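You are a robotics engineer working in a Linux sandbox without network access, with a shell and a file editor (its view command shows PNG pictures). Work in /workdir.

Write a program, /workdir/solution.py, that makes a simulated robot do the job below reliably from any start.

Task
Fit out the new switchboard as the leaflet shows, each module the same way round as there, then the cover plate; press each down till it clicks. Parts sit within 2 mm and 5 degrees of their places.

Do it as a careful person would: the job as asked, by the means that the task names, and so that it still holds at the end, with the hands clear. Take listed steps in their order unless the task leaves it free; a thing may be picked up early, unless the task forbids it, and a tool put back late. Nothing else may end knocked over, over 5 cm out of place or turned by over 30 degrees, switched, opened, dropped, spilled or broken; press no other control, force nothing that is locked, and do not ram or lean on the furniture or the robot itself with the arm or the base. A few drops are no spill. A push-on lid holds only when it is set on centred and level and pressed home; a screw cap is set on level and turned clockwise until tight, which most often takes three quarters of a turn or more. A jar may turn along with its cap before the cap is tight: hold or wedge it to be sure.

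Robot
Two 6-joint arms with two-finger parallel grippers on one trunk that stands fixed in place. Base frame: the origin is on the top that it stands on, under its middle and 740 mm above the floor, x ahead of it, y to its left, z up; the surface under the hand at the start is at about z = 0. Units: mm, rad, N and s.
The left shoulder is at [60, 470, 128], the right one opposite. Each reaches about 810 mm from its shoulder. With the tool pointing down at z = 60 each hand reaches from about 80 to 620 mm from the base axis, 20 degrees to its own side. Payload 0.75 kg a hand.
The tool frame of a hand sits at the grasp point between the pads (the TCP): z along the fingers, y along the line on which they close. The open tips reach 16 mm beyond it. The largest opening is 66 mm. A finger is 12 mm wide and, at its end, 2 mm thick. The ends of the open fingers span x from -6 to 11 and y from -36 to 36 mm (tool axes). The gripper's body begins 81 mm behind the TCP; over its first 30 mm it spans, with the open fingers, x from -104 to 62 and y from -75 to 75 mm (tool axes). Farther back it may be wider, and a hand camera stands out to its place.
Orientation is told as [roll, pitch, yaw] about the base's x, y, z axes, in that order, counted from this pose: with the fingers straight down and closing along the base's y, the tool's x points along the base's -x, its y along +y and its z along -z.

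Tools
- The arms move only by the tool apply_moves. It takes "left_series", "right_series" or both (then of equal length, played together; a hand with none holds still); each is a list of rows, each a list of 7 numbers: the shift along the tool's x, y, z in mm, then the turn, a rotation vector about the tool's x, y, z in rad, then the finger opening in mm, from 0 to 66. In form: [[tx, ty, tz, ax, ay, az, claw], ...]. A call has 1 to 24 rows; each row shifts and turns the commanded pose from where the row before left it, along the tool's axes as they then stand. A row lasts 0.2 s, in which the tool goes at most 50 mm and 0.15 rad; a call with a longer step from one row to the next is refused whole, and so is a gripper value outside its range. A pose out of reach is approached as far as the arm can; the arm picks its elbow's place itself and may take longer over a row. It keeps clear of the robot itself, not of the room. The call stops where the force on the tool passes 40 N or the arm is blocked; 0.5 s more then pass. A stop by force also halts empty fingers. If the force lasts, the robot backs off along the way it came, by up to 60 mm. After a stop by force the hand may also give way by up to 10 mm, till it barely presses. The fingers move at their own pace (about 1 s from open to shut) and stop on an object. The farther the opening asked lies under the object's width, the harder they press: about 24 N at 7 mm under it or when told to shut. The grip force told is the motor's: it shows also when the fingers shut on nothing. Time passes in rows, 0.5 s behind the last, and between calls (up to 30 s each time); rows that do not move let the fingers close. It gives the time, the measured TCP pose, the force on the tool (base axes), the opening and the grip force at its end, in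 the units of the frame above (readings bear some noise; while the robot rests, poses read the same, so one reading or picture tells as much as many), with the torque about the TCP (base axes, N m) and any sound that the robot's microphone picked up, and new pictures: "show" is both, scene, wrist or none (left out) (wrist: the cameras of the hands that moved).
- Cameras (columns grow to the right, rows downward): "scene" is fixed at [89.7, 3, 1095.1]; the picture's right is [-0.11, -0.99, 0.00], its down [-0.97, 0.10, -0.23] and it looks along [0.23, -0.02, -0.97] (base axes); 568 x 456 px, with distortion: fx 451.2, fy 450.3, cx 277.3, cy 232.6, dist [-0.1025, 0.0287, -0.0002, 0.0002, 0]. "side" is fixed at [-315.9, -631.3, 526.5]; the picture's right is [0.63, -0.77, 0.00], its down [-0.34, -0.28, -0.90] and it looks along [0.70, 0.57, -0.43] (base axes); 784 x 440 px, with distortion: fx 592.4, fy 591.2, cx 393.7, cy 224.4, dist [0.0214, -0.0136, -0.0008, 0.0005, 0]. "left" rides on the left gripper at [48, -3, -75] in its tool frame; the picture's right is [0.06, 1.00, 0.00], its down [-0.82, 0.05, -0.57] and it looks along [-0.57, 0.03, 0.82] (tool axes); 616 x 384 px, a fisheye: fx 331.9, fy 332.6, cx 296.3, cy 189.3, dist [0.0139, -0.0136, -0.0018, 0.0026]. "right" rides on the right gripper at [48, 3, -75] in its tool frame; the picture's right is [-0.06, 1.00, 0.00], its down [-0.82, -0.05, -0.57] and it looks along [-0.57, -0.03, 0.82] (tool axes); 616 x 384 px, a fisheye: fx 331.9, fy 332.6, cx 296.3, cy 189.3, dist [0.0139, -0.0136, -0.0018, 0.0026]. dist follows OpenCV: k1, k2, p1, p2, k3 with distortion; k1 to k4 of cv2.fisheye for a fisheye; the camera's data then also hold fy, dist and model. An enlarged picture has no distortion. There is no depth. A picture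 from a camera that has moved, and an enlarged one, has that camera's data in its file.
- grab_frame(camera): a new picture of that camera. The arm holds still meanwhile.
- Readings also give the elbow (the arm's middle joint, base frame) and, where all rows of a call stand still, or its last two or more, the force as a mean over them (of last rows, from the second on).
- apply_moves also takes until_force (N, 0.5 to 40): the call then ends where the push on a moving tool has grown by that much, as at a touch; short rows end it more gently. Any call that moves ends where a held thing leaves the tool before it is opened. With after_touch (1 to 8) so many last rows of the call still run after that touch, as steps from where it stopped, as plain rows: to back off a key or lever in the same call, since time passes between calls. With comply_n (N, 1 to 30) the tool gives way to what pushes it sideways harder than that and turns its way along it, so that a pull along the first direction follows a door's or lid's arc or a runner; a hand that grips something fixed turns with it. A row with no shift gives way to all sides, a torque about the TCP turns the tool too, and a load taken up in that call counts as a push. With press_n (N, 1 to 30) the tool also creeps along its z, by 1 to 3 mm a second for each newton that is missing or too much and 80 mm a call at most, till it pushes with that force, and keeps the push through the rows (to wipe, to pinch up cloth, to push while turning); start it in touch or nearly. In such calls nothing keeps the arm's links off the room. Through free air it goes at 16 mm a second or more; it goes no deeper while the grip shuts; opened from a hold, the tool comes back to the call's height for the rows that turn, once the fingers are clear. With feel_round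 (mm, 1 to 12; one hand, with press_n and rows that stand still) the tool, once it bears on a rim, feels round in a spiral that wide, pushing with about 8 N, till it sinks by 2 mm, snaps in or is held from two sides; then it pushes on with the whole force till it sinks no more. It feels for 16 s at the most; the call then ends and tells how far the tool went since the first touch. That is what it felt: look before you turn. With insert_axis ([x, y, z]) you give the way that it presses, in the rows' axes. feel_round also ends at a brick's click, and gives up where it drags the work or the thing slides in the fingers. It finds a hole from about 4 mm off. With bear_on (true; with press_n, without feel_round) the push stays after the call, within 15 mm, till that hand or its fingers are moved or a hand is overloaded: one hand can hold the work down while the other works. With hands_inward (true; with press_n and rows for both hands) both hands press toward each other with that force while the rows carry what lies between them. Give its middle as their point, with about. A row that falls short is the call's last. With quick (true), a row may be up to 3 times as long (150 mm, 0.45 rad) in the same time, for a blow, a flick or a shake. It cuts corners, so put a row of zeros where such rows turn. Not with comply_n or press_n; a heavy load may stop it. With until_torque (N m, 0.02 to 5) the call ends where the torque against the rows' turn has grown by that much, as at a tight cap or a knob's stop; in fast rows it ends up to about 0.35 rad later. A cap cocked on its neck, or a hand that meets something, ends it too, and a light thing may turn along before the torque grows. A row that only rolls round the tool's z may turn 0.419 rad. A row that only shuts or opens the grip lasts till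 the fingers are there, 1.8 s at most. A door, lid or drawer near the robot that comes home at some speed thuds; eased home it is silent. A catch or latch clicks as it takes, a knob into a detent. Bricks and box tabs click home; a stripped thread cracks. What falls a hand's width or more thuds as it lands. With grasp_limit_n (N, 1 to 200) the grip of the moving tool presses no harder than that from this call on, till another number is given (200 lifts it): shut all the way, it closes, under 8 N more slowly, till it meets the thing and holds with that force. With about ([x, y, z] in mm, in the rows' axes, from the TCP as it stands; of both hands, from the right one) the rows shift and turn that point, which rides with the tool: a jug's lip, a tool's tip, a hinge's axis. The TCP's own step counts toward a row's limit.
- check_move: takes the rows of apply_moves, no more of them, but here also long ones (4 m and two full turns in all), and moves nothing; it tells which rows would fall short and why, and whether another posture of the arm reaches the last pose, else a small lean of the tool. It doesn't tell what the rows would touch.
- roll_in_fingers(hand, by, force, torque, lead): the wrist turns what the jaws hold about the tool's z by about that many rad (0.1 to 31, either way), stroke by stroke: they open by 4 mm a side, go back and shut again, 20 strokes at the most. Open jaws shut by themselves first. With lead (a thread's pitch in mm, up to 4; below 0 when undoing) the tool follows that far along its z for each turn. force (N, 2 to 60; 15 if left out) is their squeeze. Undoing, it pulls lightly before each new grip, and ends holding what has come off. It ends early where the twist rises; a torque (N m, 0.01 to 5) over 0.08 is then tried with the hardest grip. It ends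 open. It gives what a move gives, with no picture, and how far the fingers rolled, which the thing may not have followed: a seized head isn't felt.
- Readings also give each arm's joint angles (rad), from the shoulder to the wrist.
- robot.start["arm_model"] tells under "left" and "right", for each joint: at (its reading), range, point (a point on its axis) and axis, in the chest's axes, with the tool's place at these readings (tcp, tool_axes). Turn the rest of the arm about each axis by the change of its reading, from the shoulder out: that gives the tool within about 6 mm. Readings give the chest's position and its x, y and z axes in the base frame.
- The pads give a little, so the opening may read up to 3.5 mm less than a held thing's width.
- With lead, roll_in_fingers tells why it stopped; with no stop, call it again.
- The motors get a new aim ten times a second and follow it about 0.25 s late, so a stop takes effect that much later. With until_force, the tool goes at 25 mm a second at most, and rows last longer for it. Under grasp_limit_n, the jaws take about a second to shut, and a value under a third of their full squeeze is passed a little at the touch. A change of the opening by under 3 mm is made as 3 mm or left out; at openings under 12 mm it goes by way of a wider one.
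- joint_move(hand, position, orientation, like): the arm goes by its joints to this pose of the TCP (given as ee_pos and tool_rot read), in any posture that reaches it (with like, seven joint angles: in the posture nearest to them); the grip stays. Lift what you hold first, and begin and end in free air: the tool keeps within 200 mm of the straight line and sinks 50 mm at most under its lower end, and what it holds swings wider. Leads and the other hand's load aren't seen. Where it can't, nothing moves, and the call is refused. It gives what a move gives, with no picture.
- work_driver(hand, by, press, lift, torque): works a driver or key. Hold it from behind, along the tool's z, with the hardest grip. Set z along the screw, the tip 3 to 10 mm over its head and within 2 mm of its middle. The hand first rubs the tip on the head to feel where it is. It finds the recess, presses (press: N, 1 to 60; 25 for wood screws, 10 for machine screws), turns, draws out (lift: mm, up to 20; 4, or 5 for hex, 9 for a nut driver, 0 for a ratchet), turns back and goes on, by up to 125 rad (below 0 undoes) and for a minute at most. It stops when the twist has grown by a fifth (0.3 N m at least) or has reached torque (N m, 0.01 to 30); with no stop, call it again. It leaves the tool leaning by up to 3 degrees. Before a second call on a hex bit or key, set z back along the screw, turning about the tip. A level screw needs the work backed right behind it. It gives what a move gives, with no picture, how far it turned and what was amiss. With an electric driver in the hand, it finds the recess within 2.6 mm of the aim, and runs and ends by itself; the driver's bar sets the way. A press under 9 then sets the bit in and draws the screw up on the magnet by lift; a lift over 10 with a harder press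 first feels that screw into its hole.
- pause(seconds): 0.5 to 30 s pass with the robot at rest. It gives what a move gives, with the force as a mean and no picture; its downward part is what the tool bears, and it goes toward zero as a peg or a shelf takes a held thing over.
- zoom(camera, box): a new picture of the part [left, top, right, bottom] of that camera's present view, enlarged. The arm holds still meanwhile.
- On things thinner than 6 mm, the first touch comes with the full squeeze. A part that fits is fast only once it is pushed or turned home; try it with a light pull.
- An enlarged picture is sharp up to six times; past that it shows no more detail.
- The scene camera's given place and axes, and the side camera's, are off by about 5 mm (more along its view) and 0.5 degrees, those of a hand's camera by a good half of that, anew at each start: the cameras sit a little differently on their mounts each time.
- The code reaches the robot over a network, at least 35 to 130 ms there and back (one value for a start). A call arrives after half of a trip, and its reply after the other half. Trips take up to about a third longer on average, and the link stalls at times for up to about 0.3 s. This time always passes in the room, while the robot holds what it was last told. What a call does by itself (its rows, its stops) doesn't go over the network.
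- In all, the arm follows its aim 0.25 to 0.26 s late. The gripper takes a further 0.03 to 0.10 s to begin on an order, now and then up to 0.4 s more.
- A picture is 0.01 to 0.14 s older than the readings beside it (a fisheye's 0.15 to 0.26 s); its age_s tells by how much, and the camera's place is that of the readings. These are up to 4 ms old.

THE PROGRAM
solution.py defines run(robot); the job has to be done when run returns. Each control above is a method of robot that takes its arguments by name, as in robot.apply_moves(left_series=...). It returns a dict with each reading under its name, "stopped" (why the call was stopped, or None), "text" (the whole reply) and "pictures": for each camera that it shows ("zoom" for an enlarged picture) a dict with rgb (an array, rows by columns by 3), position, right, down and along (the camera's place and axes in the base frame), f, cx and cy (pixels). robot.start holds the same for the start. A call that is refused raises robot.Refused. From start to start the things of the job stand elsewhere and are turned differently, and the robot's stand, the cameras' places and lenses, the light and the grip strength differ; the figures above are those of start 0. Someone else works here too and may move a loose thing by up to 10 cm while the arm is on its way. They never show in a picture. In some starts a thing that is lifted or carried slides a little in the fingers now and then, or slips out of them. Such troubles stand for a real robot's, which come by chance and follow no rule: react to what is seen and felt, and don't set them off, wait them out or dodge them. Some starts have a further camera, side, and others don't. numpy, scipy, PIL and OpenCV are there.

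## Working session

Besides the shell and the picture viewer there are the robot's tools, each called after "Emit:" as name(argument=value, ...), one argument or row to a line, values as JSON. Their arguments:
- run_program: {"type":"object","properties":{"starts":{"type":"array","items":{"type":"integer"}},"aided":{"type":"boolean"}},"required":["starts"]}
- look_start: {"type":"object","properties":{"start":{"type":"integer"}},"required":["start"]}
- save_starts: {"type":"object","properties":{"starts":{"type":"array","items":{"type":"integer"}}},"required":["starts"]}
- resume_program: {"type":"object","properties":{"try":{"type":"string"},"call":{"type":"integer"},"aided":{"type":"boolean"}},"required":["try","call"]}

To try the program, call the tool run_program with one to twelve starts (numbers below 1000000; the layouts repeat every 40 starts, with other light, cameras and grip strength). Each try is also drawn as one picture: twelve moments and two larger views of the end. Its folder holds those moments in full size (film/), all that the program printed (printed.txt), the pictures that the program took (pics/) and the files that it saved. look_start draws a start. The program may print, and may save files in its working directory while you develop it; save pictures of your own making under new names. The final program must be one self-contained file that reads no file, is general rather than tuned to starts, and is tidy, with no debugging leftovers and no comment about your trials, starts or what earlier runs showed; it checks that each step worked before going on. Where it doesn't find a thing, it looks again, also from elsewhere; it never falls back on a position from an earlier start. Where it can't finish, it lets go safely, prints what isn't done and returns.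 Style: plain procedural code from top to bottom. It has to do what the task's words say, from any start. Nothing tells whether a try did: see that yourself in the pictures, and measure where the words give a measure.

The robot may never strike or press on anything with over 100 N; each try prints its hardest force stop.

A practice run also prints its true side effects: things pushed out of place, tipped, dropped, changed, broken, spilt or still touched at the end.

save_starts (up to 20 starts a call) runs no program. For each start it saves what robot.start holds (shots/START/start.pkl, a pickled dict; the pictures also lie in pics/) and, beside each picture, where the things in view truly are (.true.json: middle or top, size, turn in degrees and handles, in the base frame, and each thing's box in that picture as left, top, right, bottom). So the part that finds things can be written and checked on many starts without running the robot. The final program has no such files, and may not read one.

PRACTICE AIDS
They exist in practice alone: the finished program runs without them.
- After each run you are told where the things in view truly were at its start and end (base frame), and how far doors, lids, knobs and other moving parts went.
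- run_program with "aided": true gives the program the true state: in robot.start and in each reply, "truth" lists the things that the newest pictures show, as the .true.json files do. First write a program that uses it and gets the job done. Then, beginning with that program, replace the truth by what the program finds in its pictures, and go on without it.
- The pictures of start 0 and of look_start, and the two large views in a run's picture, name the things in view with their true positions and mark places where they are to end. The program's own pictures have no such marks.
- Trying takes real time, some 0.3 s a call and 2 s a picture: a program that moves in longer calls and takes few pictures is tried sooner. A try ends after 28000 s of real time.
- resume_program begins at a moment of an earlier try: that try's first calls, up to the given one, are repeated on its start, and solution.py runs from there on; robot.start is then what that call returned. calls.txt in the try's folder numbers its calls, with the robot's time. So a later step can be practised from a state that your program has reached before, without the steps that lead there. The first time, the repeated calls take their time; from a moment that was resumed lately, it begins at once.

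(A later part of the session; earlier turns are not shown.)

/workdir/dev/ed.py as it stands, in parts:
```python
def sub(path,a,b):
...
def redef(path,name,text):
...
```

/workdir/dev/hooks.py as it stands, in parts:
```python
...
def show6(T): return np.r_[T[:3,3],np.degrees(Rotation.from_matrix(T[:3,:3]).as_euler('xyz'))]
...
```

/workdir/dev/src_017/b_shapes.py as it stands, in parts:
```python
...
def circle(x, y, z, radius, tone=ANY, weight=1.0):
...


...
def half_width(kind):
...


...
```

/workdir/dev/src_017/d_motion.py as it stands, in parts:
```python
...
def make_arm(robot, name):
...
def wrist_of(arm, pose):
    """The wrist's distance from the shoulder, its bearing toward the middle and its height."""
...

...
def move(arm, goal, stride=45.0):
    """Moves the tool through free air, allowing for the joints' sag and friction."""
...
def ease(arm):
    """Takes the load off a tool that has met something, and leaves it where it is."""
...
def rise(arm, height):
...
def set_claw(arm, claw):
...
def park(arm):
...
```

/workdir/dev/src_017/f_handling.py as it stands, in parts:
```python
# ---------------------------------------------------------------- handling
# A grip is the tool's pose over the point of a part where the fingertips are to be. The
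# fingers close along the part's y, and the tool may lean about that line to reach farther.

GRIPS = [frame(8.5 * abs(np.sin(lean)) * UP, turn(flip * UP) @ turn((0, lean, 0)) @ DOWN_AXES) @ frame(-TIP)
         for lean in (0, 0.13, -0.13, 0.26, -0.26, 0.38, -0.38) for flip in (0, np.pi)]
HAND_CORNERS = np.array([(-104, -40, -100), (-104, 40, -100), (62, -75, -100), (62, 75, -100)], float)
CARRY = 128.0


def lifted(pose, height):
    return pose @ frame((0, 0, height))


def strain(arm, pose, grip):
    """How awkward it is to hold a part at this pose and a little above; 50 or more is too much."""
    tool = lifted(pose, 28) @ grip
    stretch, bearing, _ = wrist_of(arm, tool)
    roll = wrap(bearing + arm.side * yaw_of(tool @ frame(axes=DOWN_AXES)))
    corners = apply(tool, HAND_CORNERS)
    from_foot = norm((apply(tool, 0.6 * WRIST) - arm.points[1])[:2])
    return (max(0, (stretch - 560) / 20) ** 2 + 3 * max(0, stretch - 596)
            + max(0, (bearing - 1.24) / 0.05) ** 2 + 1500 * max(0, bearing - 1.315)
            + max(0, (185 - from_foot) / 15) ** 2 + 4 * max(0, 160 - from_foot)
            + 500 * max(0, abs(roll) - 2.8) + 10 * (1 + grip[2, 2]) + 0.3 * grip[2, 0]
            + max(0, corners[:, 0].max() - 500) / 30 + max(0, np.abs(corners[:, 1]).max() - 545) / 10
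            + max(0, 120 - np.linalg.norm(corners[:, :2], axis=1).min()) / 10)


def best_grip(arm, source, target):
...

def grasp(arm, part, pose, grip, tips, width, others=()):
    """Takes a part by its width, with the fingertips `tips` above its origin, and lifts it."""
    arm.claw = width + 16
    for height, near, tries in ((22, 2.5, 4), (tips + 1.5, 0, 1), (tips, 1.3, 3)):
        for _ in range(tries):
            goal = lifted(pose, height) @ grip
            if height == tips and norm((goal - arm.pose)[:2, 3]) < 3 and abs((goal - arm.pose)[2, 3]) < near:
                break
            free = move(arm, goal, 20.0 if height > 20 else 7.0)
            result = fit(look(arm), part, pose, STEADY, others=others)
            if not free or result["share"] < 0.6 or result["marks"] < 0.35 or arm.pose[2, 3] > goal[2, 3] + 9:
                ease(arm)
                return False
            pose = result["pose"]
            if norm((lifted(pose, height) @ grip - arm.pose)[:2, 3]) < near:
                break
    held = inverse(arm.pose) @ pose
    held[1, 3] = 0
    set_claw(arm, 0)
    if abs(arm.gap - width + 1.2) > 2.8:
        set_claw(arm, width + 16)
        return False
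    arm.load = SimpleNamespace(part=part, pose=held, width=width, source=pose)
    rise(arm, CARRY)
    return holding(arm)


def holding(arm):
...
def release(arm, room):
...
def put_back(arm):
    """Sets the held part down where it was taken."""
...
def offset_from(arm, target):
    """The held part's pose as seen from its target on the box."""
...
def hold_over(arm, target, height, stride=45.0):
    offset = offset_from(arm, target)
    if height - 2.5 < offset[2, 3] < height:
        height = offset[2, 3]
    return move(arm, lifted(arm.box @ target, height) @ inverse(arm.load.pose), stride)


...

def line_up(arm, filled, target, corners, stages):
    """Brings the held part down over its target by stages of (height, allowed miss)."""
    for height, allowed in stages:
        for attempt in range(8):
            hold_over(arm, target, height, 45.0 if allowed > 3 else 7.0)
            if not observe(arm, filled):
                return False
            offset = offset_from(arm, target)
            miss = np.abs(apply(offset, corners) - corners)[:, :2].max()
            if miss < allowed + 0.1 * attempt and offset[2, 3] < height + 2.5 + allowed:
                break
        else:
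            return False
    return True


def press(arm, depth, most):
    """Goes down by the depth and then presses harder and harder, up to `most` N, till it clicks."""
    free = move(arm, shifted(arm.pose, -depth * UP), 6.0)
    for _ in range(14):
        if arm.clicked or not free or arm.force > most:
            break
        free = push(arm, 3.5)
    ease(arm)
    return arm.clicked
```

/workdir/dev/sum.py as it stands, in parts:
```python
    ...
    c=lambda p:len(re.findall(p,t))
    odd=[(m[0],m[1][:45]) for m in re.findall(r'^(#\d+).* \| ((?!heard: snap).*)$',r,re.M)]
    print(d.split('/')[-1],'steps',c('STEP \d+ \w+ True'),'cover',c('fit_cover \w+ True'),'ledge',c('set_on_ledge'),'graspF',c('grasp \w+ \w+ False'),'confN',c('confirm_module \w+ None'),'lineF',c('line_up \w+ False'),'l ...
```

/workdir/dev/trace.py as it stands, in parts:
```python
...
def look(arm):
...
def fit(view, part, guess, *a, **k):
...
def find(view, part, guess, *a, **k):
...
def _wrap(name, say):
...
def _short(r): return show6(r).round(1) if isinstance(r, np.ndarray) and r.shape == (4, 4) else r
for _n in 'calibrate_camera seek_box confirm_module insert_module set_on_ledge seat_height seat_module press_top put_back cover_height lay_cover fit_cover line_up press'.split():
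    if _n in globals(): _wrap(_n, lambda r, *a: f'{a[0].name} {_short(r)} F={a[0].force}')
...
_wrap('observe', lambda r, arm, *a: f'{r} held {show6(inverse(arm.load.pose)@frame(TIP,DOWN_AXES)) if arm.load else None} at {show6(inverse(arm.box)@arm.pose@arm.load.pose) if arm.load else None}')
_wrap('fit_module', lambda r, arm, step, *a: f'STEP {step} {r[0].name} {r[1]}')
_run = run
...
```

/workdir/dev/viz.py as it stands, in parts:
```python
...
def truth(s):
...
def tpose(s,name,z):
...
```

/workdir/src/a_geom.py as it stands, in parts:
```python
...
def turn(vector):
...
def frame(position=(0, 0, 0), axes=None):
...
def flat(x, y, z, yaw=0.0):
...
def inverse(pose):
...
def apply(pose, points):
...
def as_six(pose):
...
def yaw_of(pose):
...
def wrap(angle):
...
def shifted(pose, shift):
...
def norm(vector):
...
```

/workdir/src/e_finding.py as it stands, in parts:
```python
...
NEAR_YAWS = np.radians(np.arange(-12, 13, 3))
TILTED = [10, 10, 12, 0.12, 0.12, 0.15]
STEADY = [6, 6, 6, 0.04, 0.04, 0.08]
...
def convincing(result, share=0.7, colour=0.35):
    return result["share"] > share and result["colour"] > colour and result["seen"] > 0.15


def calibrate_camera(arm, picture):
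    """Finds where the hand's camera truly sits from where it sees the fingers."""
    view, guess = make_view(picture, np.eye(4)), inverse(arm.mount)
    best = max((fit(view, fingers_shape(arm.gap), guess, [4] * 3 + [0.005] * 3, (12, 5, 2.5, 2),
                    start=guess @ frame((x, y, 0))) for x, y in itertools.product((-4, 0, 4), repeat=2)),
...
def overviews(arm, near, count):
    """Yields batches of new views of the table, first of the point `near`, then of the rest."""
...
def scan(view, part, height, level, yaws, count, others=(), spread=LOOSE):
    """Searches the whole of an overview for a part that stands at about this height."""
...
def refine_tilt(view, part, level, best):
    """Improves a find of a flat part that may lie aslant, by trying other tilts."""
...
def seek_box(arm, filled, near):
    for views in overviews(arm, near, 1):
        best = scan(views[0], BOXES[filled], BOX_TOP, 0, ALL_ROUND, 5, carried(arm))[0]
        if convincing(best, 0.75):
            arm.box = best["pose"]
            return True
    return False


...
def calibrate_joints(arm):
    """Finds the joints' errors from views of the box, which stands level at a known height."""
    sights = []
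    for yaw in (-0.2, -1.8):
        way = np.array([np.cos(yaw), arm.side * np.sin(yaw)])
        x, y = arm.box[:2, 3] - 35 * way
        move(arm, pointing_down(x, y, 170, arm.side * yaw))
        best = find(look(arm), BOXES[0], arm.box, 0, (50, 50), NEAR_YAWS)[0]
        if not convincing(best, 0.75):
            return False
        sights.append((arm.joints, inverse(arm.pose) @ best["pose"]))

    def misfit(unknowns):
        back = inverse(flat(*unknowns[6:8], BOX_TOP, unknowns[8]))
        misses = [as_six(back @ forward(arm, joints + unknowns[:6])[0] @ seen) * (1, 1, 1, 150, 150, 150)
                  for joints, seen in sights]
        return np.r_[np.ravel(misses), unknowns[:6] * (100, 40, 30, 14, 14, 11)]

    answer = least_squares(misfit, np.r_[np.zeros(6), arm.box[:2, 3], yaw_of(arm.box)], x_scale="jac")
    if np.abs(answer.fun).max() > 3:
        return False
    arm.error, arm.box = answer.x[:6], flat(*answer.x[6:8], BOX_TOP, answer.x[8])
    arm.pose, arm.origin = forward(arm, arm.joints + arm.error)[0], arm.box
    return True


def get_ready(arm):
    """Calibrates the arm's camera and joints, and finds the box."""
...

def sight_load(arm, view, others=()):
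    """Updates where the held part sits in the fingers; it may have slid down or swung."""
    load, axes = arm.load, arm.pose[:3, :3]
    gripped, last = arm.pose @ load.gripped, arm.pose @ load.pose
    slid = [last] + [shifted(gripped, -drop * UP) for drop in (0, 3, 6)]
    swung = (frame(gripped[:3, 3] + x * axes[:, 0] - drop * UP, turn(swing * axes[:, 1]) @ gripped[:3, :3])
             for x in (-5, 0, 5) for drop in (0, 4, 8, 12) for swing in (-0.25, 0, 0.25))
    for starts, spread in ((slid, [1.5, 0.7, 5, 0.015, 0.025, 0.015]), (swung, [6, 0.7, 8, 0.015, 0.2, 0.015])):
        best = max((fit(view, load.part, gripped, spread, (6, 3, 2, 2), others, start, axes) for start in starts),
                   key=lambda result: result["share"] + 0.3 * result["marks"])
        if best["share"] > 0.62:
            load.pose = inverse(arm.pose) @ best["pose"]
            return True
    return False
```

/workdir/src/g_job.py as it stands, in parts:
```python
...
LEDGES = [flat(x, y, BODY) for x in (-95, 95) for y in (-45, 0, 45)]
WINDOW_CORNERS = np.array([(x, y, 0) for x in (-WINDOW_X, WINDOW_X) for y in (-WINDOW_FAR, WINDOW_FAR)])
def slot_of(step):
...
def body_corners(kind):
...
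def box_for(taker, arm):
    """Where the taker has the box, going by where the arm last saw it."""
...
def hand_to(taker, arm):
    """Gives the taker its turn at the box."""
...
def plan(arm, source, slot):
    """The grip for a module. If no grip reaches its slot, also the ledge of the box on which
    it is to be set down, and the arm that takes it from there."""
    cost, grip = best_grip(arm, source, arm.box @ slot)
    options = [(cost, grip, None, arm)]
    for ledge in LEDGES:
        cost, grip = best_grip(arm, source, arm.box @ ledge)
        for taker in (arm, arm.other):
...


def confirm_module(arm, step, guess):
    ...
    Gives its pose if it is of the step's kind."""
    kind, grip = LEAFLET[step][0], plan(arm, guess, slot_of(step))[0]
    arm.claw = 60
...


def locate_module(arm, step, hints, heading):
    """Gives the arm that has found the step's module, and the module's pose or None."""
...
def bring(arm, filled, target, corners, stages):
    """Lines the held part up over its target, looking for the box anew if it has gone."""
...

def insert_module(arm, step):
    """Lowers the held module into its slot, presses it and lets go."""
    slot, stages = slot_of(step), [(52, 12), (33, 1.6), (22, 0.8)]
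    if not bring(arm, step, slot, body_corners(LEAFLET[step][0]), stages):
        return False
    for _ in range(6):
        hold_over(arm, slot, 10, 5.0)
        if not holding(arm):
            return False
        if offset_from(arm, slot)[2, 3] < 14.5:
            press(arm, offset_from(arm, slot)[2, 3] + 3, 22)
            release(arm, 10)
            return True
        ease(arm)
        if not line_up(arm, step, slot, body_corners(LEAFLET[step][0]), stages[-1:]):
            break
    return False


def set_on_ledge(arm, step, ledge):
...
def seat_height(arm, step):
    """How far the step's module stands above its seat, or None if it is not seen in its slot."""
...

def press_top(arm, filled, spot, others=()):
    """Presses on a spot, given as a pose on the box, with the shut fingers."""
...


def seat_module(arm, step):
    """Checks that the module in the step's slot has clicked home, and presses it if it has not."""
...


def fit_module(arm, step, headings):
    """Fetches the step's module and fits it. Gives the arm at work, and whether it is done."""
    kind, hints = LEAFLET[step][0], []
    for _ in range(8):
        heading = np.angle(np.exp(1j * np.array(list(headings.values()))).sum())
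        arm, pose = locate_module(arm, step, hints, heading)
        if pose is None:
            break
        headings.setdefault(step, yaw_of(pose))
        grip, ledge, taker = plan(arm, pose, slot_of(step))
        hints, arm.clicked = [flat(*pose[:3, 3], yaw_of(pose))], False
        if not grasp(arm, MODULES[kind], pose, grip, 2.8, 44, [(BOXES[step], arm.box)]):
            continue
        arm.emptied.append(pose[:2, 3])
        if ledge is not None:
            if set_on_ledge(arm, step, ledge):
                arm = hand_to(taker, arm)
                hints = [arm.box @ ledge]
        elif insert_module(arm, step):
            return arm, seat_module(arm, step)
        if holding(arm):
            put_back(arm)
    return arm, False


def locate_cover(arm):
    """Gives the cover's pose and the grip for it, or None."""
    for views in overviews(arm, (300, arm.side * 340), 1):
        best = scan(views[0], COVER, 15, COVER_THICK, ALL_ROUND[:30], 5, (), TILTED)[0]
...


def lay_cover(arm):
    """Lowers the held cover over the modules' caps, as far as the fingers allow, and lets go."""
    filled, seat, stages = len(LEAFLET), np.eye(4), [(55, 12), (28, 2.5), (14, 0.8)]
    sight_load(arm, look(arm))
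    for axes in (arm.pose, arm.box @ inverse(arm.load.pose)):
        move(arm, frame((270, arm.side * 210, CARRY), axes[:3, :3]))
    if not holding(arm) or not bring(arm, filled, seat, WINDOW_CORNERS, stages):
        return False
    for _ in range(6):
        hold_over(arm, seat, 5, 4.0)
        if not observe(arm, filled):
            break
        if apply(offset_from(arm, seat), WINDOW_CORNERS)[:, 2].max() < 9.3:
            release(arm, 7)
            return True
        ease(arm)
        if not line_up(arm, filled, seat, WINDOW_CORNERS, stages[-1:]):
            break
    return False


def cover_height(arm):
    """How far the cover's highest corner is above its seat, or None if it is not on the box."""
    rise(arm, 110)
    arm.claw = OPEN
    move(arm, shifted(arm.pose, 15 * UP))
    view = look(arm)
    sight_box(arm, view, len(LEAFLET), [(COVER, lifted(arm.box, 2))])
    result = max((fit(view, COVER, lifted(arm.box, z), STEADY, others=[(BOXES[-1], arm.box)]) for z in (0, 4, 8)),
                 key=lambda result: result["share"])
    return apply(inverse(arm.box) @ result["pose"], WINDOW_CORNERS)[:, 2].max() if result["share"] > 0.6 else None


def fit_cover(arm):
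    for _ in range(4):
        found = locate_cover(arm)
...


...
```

```bash
cd /workdir && python3 -W ignore - <<'E'
exec(open('/workdir/dev/ed.py').read())
redef('src/e_finding.py','sight_load','''
def sight_load(arm, view, others=()):
    """Updates where the held part sits in the fingers; it may have slid down or swung. Where
    it shows too faintly for that, it is taken to sit as before."""
    load, axes = arm.load, arm.pose[:3, :3]
    gripped, last = arm.pose @ load.gripped, arm.pose @ load.pose
    slid = [last] + [shifted(gripped, -drop * UP) for drop in (0, 3, 6, 9)]
    swung = (frame(gripped[:3, 3] + x * axes[:, 0] - drop * UP, turn(swing * axes[:, 1]) @ gripped[:3, :3])
             for x in (-5, 0, 5) for drop in (0, 4, 8, 12) for swing in (-0.25, 0, 0.25))
    for starts, spread, share in ((slid, [1.5, 0.7, 5, 0.015, 0.025, 0.015], 0.62),
                                  (swung, [6, 0.7, 8, 0.015, 0.2, 0.015], 0.8)):
        best = max((fit(view, load.part, gripped, spread, (6, 3, 2, 2), others, start, axes) for start in starts),
                   key=lambda result: result["share"] + 0.3 * result["marks"])
        if best["share"] > share:
            load.pose = inverse(arm.pose) @ best["pose"]
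            break
    return best["share"] > 0.4
''')
sub('src/e_finding.py','''    return result["share"] > share and result["colour"] > colour and result["seen"] > 0.15
''','''    return result["share"] > share and result["colour"] > colour and result["seen"] > 0.15


def surely_the_box(result):
    """Glare may wash out its colours; then its edges have to match all the better."""
    return convincing(result, 0.75) or convincing(result, 0.85, -1)
''')
sub('src/e_finding.py','''        if convincing(best, 0.75):
            arm.box''','''        if surely_the_box(best):
            arm.box''')
sub('src/e_finding.py','if not convincing(best, 0.75):','if not surely_the_box(best):')

p='src/f_handling.py'
s=open(p).read()
head=s[:s.index('GRIPS =')]
body=s[s.index('def lifted'):]
open(p,'w').write('''# ---------------------------------------------------------------- handling
# A grip is the tool's pose over the point of a part where the fingertips are to be. The
# fingers close along the part's y (crosswise: along its x), and the tool may lean about
# that line to reach farther.

TIP_HALF = 8.5
LEANS = (0, 0.13, -0.13, 0.26, -0.26, 0.38, -0.38)
GRIPS = [frame(TIP_HALF * abs(np.sin(lean)) * UP, turn(flip * UP) @ turn((0, lean, 0)) @ DOWN_AXES) @ frame(-TIP)
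         for lean in LEANS for flip in (0, np.pi)]
CROSS_GRIPS = [flat(0, 0, 0, np.pi / 2) @ grip for grip in GRIPS[:10]]
HAND_CORNERS = np.array([(-104, -40, -100), (-104, 40, -100), (62, -75, -100), (62, 75, -100)], float)
RAIL_ENDS = np.array([(0, -75, -95), (0, 75, -95)], float)
CARRY = 128.0


'''+body)
redef(p,'strain','''
def strain(arm, pose, grip):
    """How awkward it is to hold a part at this pose and a little above; 50 or more is too much."""
    tool = lifted(pose, 22) @ grip
    stretch, bearing, _ = wrist_of(arm, tool)
    roll = wrap(bearing + arm.side * yaw_of(tool @ frame(axes=DOWN_AXES)))
    corners = apply(tool, HAND_CORNERS)
    from_foot = np.linalg.norm((apply(tool, RAIL_ENDS) - arm.points[1])[:, :2], axis=1).min()
    return (max(0, (stretch - 560) / 20) ** 2 + 3 * max(0, stretch - 596) + max(0, (200 - stretch) / 10) ** 2
            + max(0, (bearing - 1.24) / 0.05) ** 2 + 1500 * max(0, bearing - 1.315)
            + max(0, (138 - from_foot) / 4.5) ** 2
            + 500 * max(0, abs(roll) - 2.8) + 10 * (1 + grip[2, 2]) + 0.3 * grip[2, 0]
            + max(0, corners[:, 0].max() - 500) / 30 + max(0, np.abs(corners[:, 1]).max() - 545) / 10
            + max(0, 120 - np.linalg.norm(corners[:, :2], axis=1).min()) / 10)
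''')
redef(p,'best_grip','''
def best_grip(arm, source, target, grips=GRIPS):
    return min(((strain(arm, source, grip) + strain(arm, target, grip), grip) for grip in grips),
               key=lambda entry: entry[0])
''')
redef(p,'grasp','''
def grasp(arm, part, pose, grip, tips, width, others=()):
    """Takes a part by its width, with the fingertips `tips` above its origin, and lifts it."""
    arm.claw = width + 16
    for height, near, tries in ((22, 2.5, 4), (tips + 1.5, 0, 1), (tips, 1.3 if tips > 0 else 2, 3)):
        for _ in range(tries):
            goal = lifted(pose, height) @ grip
            if height == tips and norm((goal - arm.pose)[:2, 3]) < 3 and abs((goal - arm.pose)[2, 3]) < near:
                break
            free = move(arm, goal, 20.0 if height > 20 else 7.0)
            result = fit(look(arm), part, pose, STEADY, others=others)
            if not free or result["share"] < 0.6 or result["marks"] < 0.35 or arm.pose[2, 3] > goal[2, 3] + 12:
                ease(arm)
                return False
            pose = result["pose"]
            if norm((lifted(pose, height) @ grip - arm.pose)[:2, 3]) < near:
                break
    held = inverse(arm.pose) @ pose
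    held[1, 3] = 0
    set_claw(arm, 0)
    if abs(arm.gap - width + 1.2) > 2.8:
        set_claw(arm, width + 16)
        return False
    arm.load = SimpleNamespace(part=part, pose=held, gripped=held, width=width, source=pose)
    rise(arm, CARRY)
    return holding(arm)
''')
sub(p,'''def line_up(''','''def sideways_miss(arm, target, corners):
    return np.abs(apply(offset_from(arm, target), corners) - corners)[:, :2].max()


def line_up(''')
sub(p,'''            offset = offset_from(arm, target)
            miss = np.abs(apply(offset, corners) - corners)[:, :2].max()
            if miss < allowed + 0.1 * attempt and offset[2, 3] < height + 2.5 + allowed:
''','''            if (sideways_miss(arm, target, corners) < allowed + 0.15 * attempt
                    and offset_from(arm, target)[2, 3] < height + 2.5 + allowed):
''')
sub(p,'''def press(''','''def feed_in(arm, target, corners, rim, depth):
    """Lowers the held part by small steps, centring it with each, till it is `depth` past the
    rim that it has to pass. Where it bears on that rim, it is rubbed round in a small circle."""
    rubs = 0
    for attempt in range(22):
        height = offset_from(arm, target)[2, 3]
        if height < rim - depth or not holding(arm) or rubs > 7:
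            break
        rubs += height < rim + 1.5 and arm.force > 9
        astray = rim + 1.5 < height < rim + 7 and sideways_miss(arm, target, corners) > 1 + 0.05 * attempt
        aside = 0.2 * rubs * np.array([np.cos(2.2 * rubs), np.sin(2.2 * rubs), 0])
        step = 0 if astray or arm.force > 9 + 0.4 * attempt else np.clip(height - rim, 3.5, 6)
        hold_over(arm, target @ frame(aside), height - step, 5.0)
    return holding(arm) and offset_from(arm, target)[2, 3] < rim - depth


def press(''')
open(p,'a').write('''def press_on(arm, spot, grip):
    """Presses with the lowest corner of the shut fingers on a spot close below them."""
    corner = TIP - (TIP_HALF * np.sign(round(grip[2, 0], 2)), 0, 0)
    pose = frame(spot[:3, 3], spot[:3, :3] @ grip[:3, :3]) @ frame(-corner)
    move(arm, shifted(pose, 20 * UP), 20.0)
    set_claw(arm, 0)
    for _ in range(3):
        move(arm, shifted(pose, 7 * UP), 8.0)
        if norm((pose - arm.pose)[:2, 3]) < 2.5:
            break
    return press(arm, arm.pose[2, 3] - pose[2, 3] + 3, 33)


''')

p='src/g_job.py'
redef(p,'plan','''
def plan(arm, source, slot, failed=()):
    """The grip for a module. If no grip does for both its place and its slot, also the ledge
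    of the box on which it is to be set down, and the arm that takes it from there."""
    cost, grip = best_grip(arm, source, arm.box @ slot)
    options = [SimpleNamespace(cost=cost, grip=grip, ledge=None, taker=arm, way="direct")]
    for ledge, taker in itertools.product(LEDGES, (arm, arm.other)):
        box = box_for(taker, arm)
        onward = best_grip(taker, box @ ledge, box @ slot)[0]
        for way, grips, extra in (("lengthwise", GRIPS, 5), ("crosswise", CROSS_GRIPS, 8)):
            cost, grip = best_grip(arm, source, arm.box @ ledge, grips)
            options.append(SimpleNamespace(cost=cost + onward + extra, grip=grip, ledge=ledge, taker=taker,
                                           way=f"{way} to {taker.name}"))
    return min(options, key=lambda option: option.cost + 3 * failed.count(option.way) ** 2)
''')
sub(p,'plan(arm, guess, slot_of(step))[0]','plan(arm, guess, slot_of(step)).grip')
redef(p,'insert_module','''
def insert_module(arm, step):
    """Lowers the held module into its slot, as far as the fingers allow, and lets go."""
    slot, corners = slot_of(step), body_corners(LEAFLET[step][0])
    if not bring(arm, step, slot, corners, [(50, 12), (29, 2.5)]):
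        return False
    for _ in range(4):
        if feed_in(arm, slot, corners, BODY, 3.5):
            for _ in range(2):
                if offset_from(arm, slot)[2, 3] > 6.5:
                    hold_over(arm, slot, 2, 5.0)
            release(arm, 10)
            return True
        ease(arm)
        if not holding(arm) or not line_up(arm, step, slot, corners, [(29, 2.5)]):
            break
    return False
''')
redef(p,'press_top','')
redef(p,'seat_module','''
def seat_module(arm, step, grip):
    """Presses the module in the step's slot till it clicks, and checks that it is home."""
    top = MODULES[LEAFLET[step][0]]["blocks"][:, 1, 2].max()
    height = 2.0
    for _ in range(3):
        if not arm.clicked:
            press_on(arm, arm.box @ lifted(slot_of(step), top + height), grip)
        height = seat_height(arm, step)
        if height is None or height < 2 and arm.clicked:
            return arm.clicked
        arm.clicked = False
    return height < 0.7
''')
redef(p,'fit_module','''
def fit_module(arm, step, headings):
    """Fetches the step's module and fits it. Gives the arm at work, and whether it is done."""
    kind, slot, hints, failed = LEAFLET[step][0], slot_of(step), [], []
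    for _ in range(10):
        heading = np.angle(np.exp(1j * np.array(list(headings.values()))).sum())
        arm, pose = locate_module(arm, step, hints, heading)
        if pose is None:
            break
        headings.setdefault(step, yaw_of(pose))
        choice = plan(arm, pose, slot, failed)
        width = 2 * half_width(kind) if choice.way.startswith("crosswise") else 44
        hints, arm.clicked = [flat(*pose[:3, 3], yaw_of(pose))], False
        if grasp(arm, MODULES[kind], pose, choice.grip, -4, width, [(BOXES[step], arm.box)]):
            arm.emptied.append(pose[:2, 3])
            if choice.ledge is None and insert_module(arm, step):
                if seat_module(arm, step, choice.grip):
                    return arm, True
                hints = [arm.box @ lifted(slot, 12)]
            elif choice.ledge is not None and set_on_ledge(arm, step, choice.ledge):
                arm = hand_to(choice.taker, arm)
                hints, failed = [arm.box @ choice.ledge], []
                continue
        if holding(arm):
            put_back(arm)
        failed.append(choice.way)
    return arm, False
''')
redef(p,'locate_cover','''
def confirm_cover(arm, guess):
    """Looks at the cover from close above. Gives its pose and the grip for it, or None."""
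    poses = [guess @ flat(0, 0, 0, angle) for angle in (0, np.pi)]
    _, grip, pose = min(((*best_grip(arm, pose, arm.box), pose) for pose in poses), key=lambda option: option[0])
    arm.claw = OPEN
    rise(arm, CARRY)
    move(arm, lifted(pose, max(75, 115 - pose[2, 3])) @ grip)
    view = look(arm)
    best = find(view, COVER, pose, COVER_THICK, (60, 60), 2 * NEAR_YAWS, 3, (), TILTED)[0]
    best = refine_tilt(view, COVER, COVER_THICK, best)
    return (best["pose"], grip) if convincing(best, 0.7, 0.2) else None


def likely_covers(arm):
    for views in overviews(arm, (300, arm.side * 340), 1):
        for height in (15, 50):
            best = scan(views[0], COVER, height, COVER_THICK, ALL_ROUND[:30], 5, (), TILTED)[0]
            best = refine_tilt(views[0], COVER, COVER_THICK, best)
            if convincing(best, 0.55, 0.2):
                yield best["pose"]
                break


def locate_cover(arm, hints):
    """Gives the arm that has found the cover, and its pose and grip or None."""
    for _ in range(2):
        for guess in itertools.chain(hints, likely_covers(arm)):
            found = confirm_cover(arm, guess)
            if found is not None:
                return arm, found
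        arm, hints = hand_to(arm.other, arm), []
    return arm, None
''')
redef(p,'lay_cover','''
def lay_cover(arm):
    """Lowers the held cover over the modules' caps, as far as the fingers allow, and lets go."""
    filled, seat = len(LEAFLET), np.eye(4)
    sight_load(arm, look(arm))
    goal = arm.box @ inverse(arm.load.pose)
    if norm((goal - arm.pose)[:2, 3]) > 60 or norm(as_six(inverse(goal) @ arm.pose)[3:]) > 0.5:
        for axes in (arm.pose, goal):
            move(arm, frame((270, arm.side * 210, CARRY), axes[:3, :3]))
    if not holding(arm) or not bring(arm, filled, seat, WINDOW_CORNERS, [(55, 12), (30, 3), (19, 1.5)]):
        return False
    tips = apply(inverse(arm.load.pose), [TIP + (x, 0, 0) for x in (-TIP_HALF, TIP_HALF)])[:, 2].min()
    feed_in(arm, seat, WINDOW_CORNERS, CAP, np.clip(tips - 0.7, 0.8, 3))
    if not holding(arm):
        return False
    release(arm, 6)
    return True
''')
redef(p,'cover_height','''
def cover_height(arm):
    """How far the cover's highest corner is above its seat, or None if it is not on the box."""
    rise(arm, 110)
    arm.claw = OPEN
    move(arm, shifted(arm.pose, 15 * UP))
    view = look(arm)
    box = fit(view, BOXES[-1], arm.box, STEADY, others=[(COVER, lifted(arm.box, 2))])
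    result = max((fit(view, COVER, lifted(arm.box, z), STEADY, others=[(BOXES[-1], arm.box)]) for z in (0, 4, 8, 12)),
                 key=lambda result: result["share"])
    if box["share"] > 0.6:
        arm.box = box["pose"]
    return apply(inverse(arm.box) @ result["pose"], WINDOW_CORNERS)[:, 2].max() if result["share"] > 0.6 else None
''')
redef(p,'fit_cover','''
def seat_cover(arm):
    """If the cover lies round the caps, presses it till it clicks, and checks that it is home."""
    grip = best_grip(arm, arm.box, arm.box)[1]
    for x in (0, 0, -45, 45, None):
        height = cover_height(arm)
        if height is None or height > 8.5 or x is None or arm.clicked and height < 3:
            break
        press_on(arm, arm.box @ frame((x, 0, COVER_THICK + min(height, 4))), grip)
    return arm.clicked and (height is None or height < 3)


def fit_cover(arm):
    """Fetches the cover and fits it. Gives the arm at work, and whether it is done."""
    hints = []
    for _ in range(7):
        arm, found = locate_cover(arm, hints)
        if found is None:
            break
        pose, grip = found
        on_caps = norm((pose - arm.box)[:2, 3]) < 15
        hints, arm.clicked = [pose], False
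        if grasp(arm, COVER, pose, grip, 4 if on_caps else 1.5, 2 * WINDOW_NEAR):
            hints = [lifted(arm.box, CAP), pose]
            if lay_cover(arm) and seat_cover(arm):
                return arm, True
        if holding(arm):
            put_back(arm)
            hints = [pose]
    return arm, False
''')
redef(p,'run','''
def do_job(left, right):
    """Gives what is not done, or None."""
    park(left)
    for arm in (right, left):
        if not get_ready(arm):
            return "no module is fitted, as the box was not found"
        if arm is right:
            park(arm)
    headings = {}
    for step, (kind, _, _) in enumerate(LEAFLET):
        arm, done = fit_module(hand_to(left, arm), step, headings)
        if not done:
            return f"module {step + 1} ({kind}), the modules after it and the cover plate are not fitted"
    return None if fit_cover(hand_to(right, arm))[1] else "the cover plate is not fitted"


def run(robot):
    left, right = make_arm(robot, "left"), make_arm(robot, "right")
    left.other, right.other = right, left
    try:
        missing = do_job(left, right)
    except robot.Refused as refusal:
        missing = f"the robot refused a move ({refusal})"
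    for arm in (left, right):
        if holding(arm):
            put_back(arm)
        park(arm)
    if missing:
        print("Not done:", missing)
''')
sub('dev/trace.py',"press_top put_back cover_height lay_cover fit_cover line_up press'","press_on put_back cover_height lay_cover seat_cover line_up'")
sub('dev/trace.py',"_wrap('fit_module'","""_wrap('fit_cover', lambda r, arm: f'COVER {r[0].name} {r[1]}')
_wrap('plan', lambda r, arm, *a: f'{r.way} {r.cost:.1f} {None if r.ledge is None else r.ledge[:2,3]}')
_wrap('hold_over', lambda r, arm, target, height, *a: f'{height:.1f} -> {show6(offset_from(arm, target))} F={arm.force}')
_wrap('feed_in', lambda r, arm, *a: f'{r}')
_wrap('fit_module'""")
sub('dev/sum.py',"c('fit_cover \\w+ True')","c('COVER \\w+ True')")
sub('dev/sum.py',"'top',c('press_top')","'feed',c('feed_in'),'press',c('press_on'),'calls',r.count('\\n')")
sub('dev/sum.py',"((?!heard: snap).*)","((?!heard: snap$).*)")
E
./build.sh dev/hooks.py dev/trace.py; cat > dev/t_plan.py <<'E'
exec(open('/workdir/dev/viz.py').read())
from collections import Counter
for s in range(40):
    st=pickle.load(open(f'/workdir/shots/{s}/start.pkl','rb')); rob=SimpleNamespace(start=st)
    L,Rr=make_arm(rob,'left'),make_arm(rob,'right'); L.other,Rr.other=Rr,L
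    box=tpose(s,'switchboard box',47)@frame((0,-6.3,0))
    for a in (L,Rr): a.box=a.origin=box
    T=truth(s); out=[]; 
    for step,(kind,_,_) in enumerate(LEAFLET):
        c=[t for t in T if t['name'].startswith(kind)]
        res=[plan(L,flat(*t['centre'][:2],22,np.radians(t['yaw'])),slot_of(step)) for t in c]
        w=max(res,key=lambda o:o.cost)
        out.append('%s%d'%({'direct':'','lengthwise to left':'l','lengthwise to right':'R','crosswise to left':'X','crosswise to right':'XR'}[w.way],w.cost))
    cov=tpose(s,'cover plate',17)
    print(s,' '.join(out),'cover',[round(min(best_grip(a,cov@flat(0,0,0,y),box)[0] for y in (0,np.pi))) for a in (Rr,)],cov[:2,3],box[:2,3])
E
python3 -W ignore dev/t_plan.py
```

```text
0 0 0 0 0 1 0 0 0 0 0 cover [0] [ 293. -314.] [326.7  -13.22]
1 4 3 3 3 2 0 0 0 0 0 cover [0] [ 427. -418.] [294.69 -26.84]
2 0 0 0 0 0 2 1 0 0 0 cover [0] [ 329. -404.] [241.3  -33.61]
3 2 1 1 0 0 0 0 0 0 0 cover [0] [ 205. -211.] [334.89  -1.7 ]
4 0 0 0 0 0 1 2 2 3 R5 cover [0] [ 316. -434.] [315.99 -21.22]
5 0 0 1 1 2 R5 R5 R5 R5 R5 cover [0] [ 291. -362.] [349.44 -60.28]
6 0 0 0 1 1 0 0 0 0 0 cover [0] [ 253. -337.] [320.71 -17.67]
7 0 0 0 0 0 0 0 1 2 4 cover [0] [ 259. -376.] [315.85 -39.92]
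8 0 0 1 1 4 0 0 0 0 1 cover [0] [ 331. -430.] [356.8  -25.91]
9 0 0 0 0 0 0 0 0 0 0 cover [0] [ 299. -396.] [292.86 -28.42]
10 0 0 0 0 0 1 1 2 3 R5 cover [0] [ 294. -336.] [326.55 -19.28]
11 0 0 0 0 0 1 0 0 0 0 cover [0] [ 268. -303.] [286.28 -16.56]
12 XR9 XR9 XR10 XR10 R16 0 0 0 0 0 cover [0] [ 260. -344.] [201.14  26.42]
13 0 0 0 0 0 2 1 0 0 1 cover [0] [ 441. -391.] [245.12 -34.26]
14 5 4 3 2 0 0 0 0 0 5 cover [4] [ 240. -385.] [259.    9.3]
15 0 0 0 0 0 0 0 0 0 0 cover [0] [ 299. -343.] [290.83  24.05]
16 R5 R5 R5 R5 R5 0 0 0 0 0 cover [0] [ 386. -410.] [309.44 -32.24]
17 0 0 0 0 0 0 0 0 1 1 cover [0] [ 232. -294.] [231.76 -16.6 ]
18 X8 X8 X8 X8 0 0 0 0 0 1 cover [1] [ 223. -304.] [273.8   52.82]
19 0 0 0 0 0 0 0 0 0 1 cover [0] [ 396. -326.] [312.91  11.8 ]
20 R5 3 2 1 0 1 0 0 0 0 cover [0] [ 310. -312.] [373.88 -12.76]
21 3 2 1 1 0 R6 R5 2 1 0 cover [0] [ 285. -330.] [374.3  -44.89]
22 2 1 0 0 0 0 0 0 0 0 cover [0] [ 309. -404.] [308.74 -17.94]
23 0 0 0 0 1 0 0 0 0 0 cover [0] [ 252. -277.] [319.7  -8. ]
24 0 0 0 0 0 0 0 0 0 0 cover [0] [ 268. -351.] [237.94  24.74]
25 X8 X8 X8 X8 0 0 0 0 0 l5 cover [0] [ 175. -248.] [259.37  27.09]
26 0 0 0 0 2 0 0 0 0 1 cover [0] [ 261. -294.] [363.78 -17.99]
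27 0 0 0 0 0 0 0 1 2 2 cover [0] [ 242. -243.] [302.37 -28.09]
28 0 0 0 0 0 0 0 0 0 0 cover [0] [ 182. -269.] [299.86  31.42]
29 1 0 0 0 0 2 1 2 2 1 cover [0] [ 336. -323.] [232.2  -29.18]
30 0 0 0 0 0 0 0 0 1 2 cover [0] [ 242. -239.] [308.91 -18.2 ]
31 1 1 0 0 0 R6 3 1 1 0 cover [0] [ 359. -417.] [352.2  -33.09]
32 1 0 0 0 0 1 0 0 0 0 cover [0] [ 300. -400.] [239.84 -31.36]
33 0 0 0 0 0 R5 R5 R5 R5 R5 cover [0] [ 360. -394.] [306.99 -57.22]
34 2 1 1 0 0 0 0 0 0 0 cover [0] [ 363. -386.] [306.42  -9.86]
35 4 3 2 2 1 0 0 0 0 0 cover [0] [ 335. -335.] [343.69   1.16]
36 R5 R5 4 3 3 0 0 0 0 0 cover [0] [ 383. -394.] [306.01 -31.78]
37 X8 X8 X8 X8 0 0 0 0 0 l6 cover [1] [ 262. -295.] [203.78  58.3 ]
38 2 1 1 0 0 0 0 0 0 0 cover [1] [ 283. -226.] [374.33  17.29]
39 X9 X8 X8 X8 0 2 1 0 0 0 cover [1] [  77. -224.] [187.33   6.71]
```

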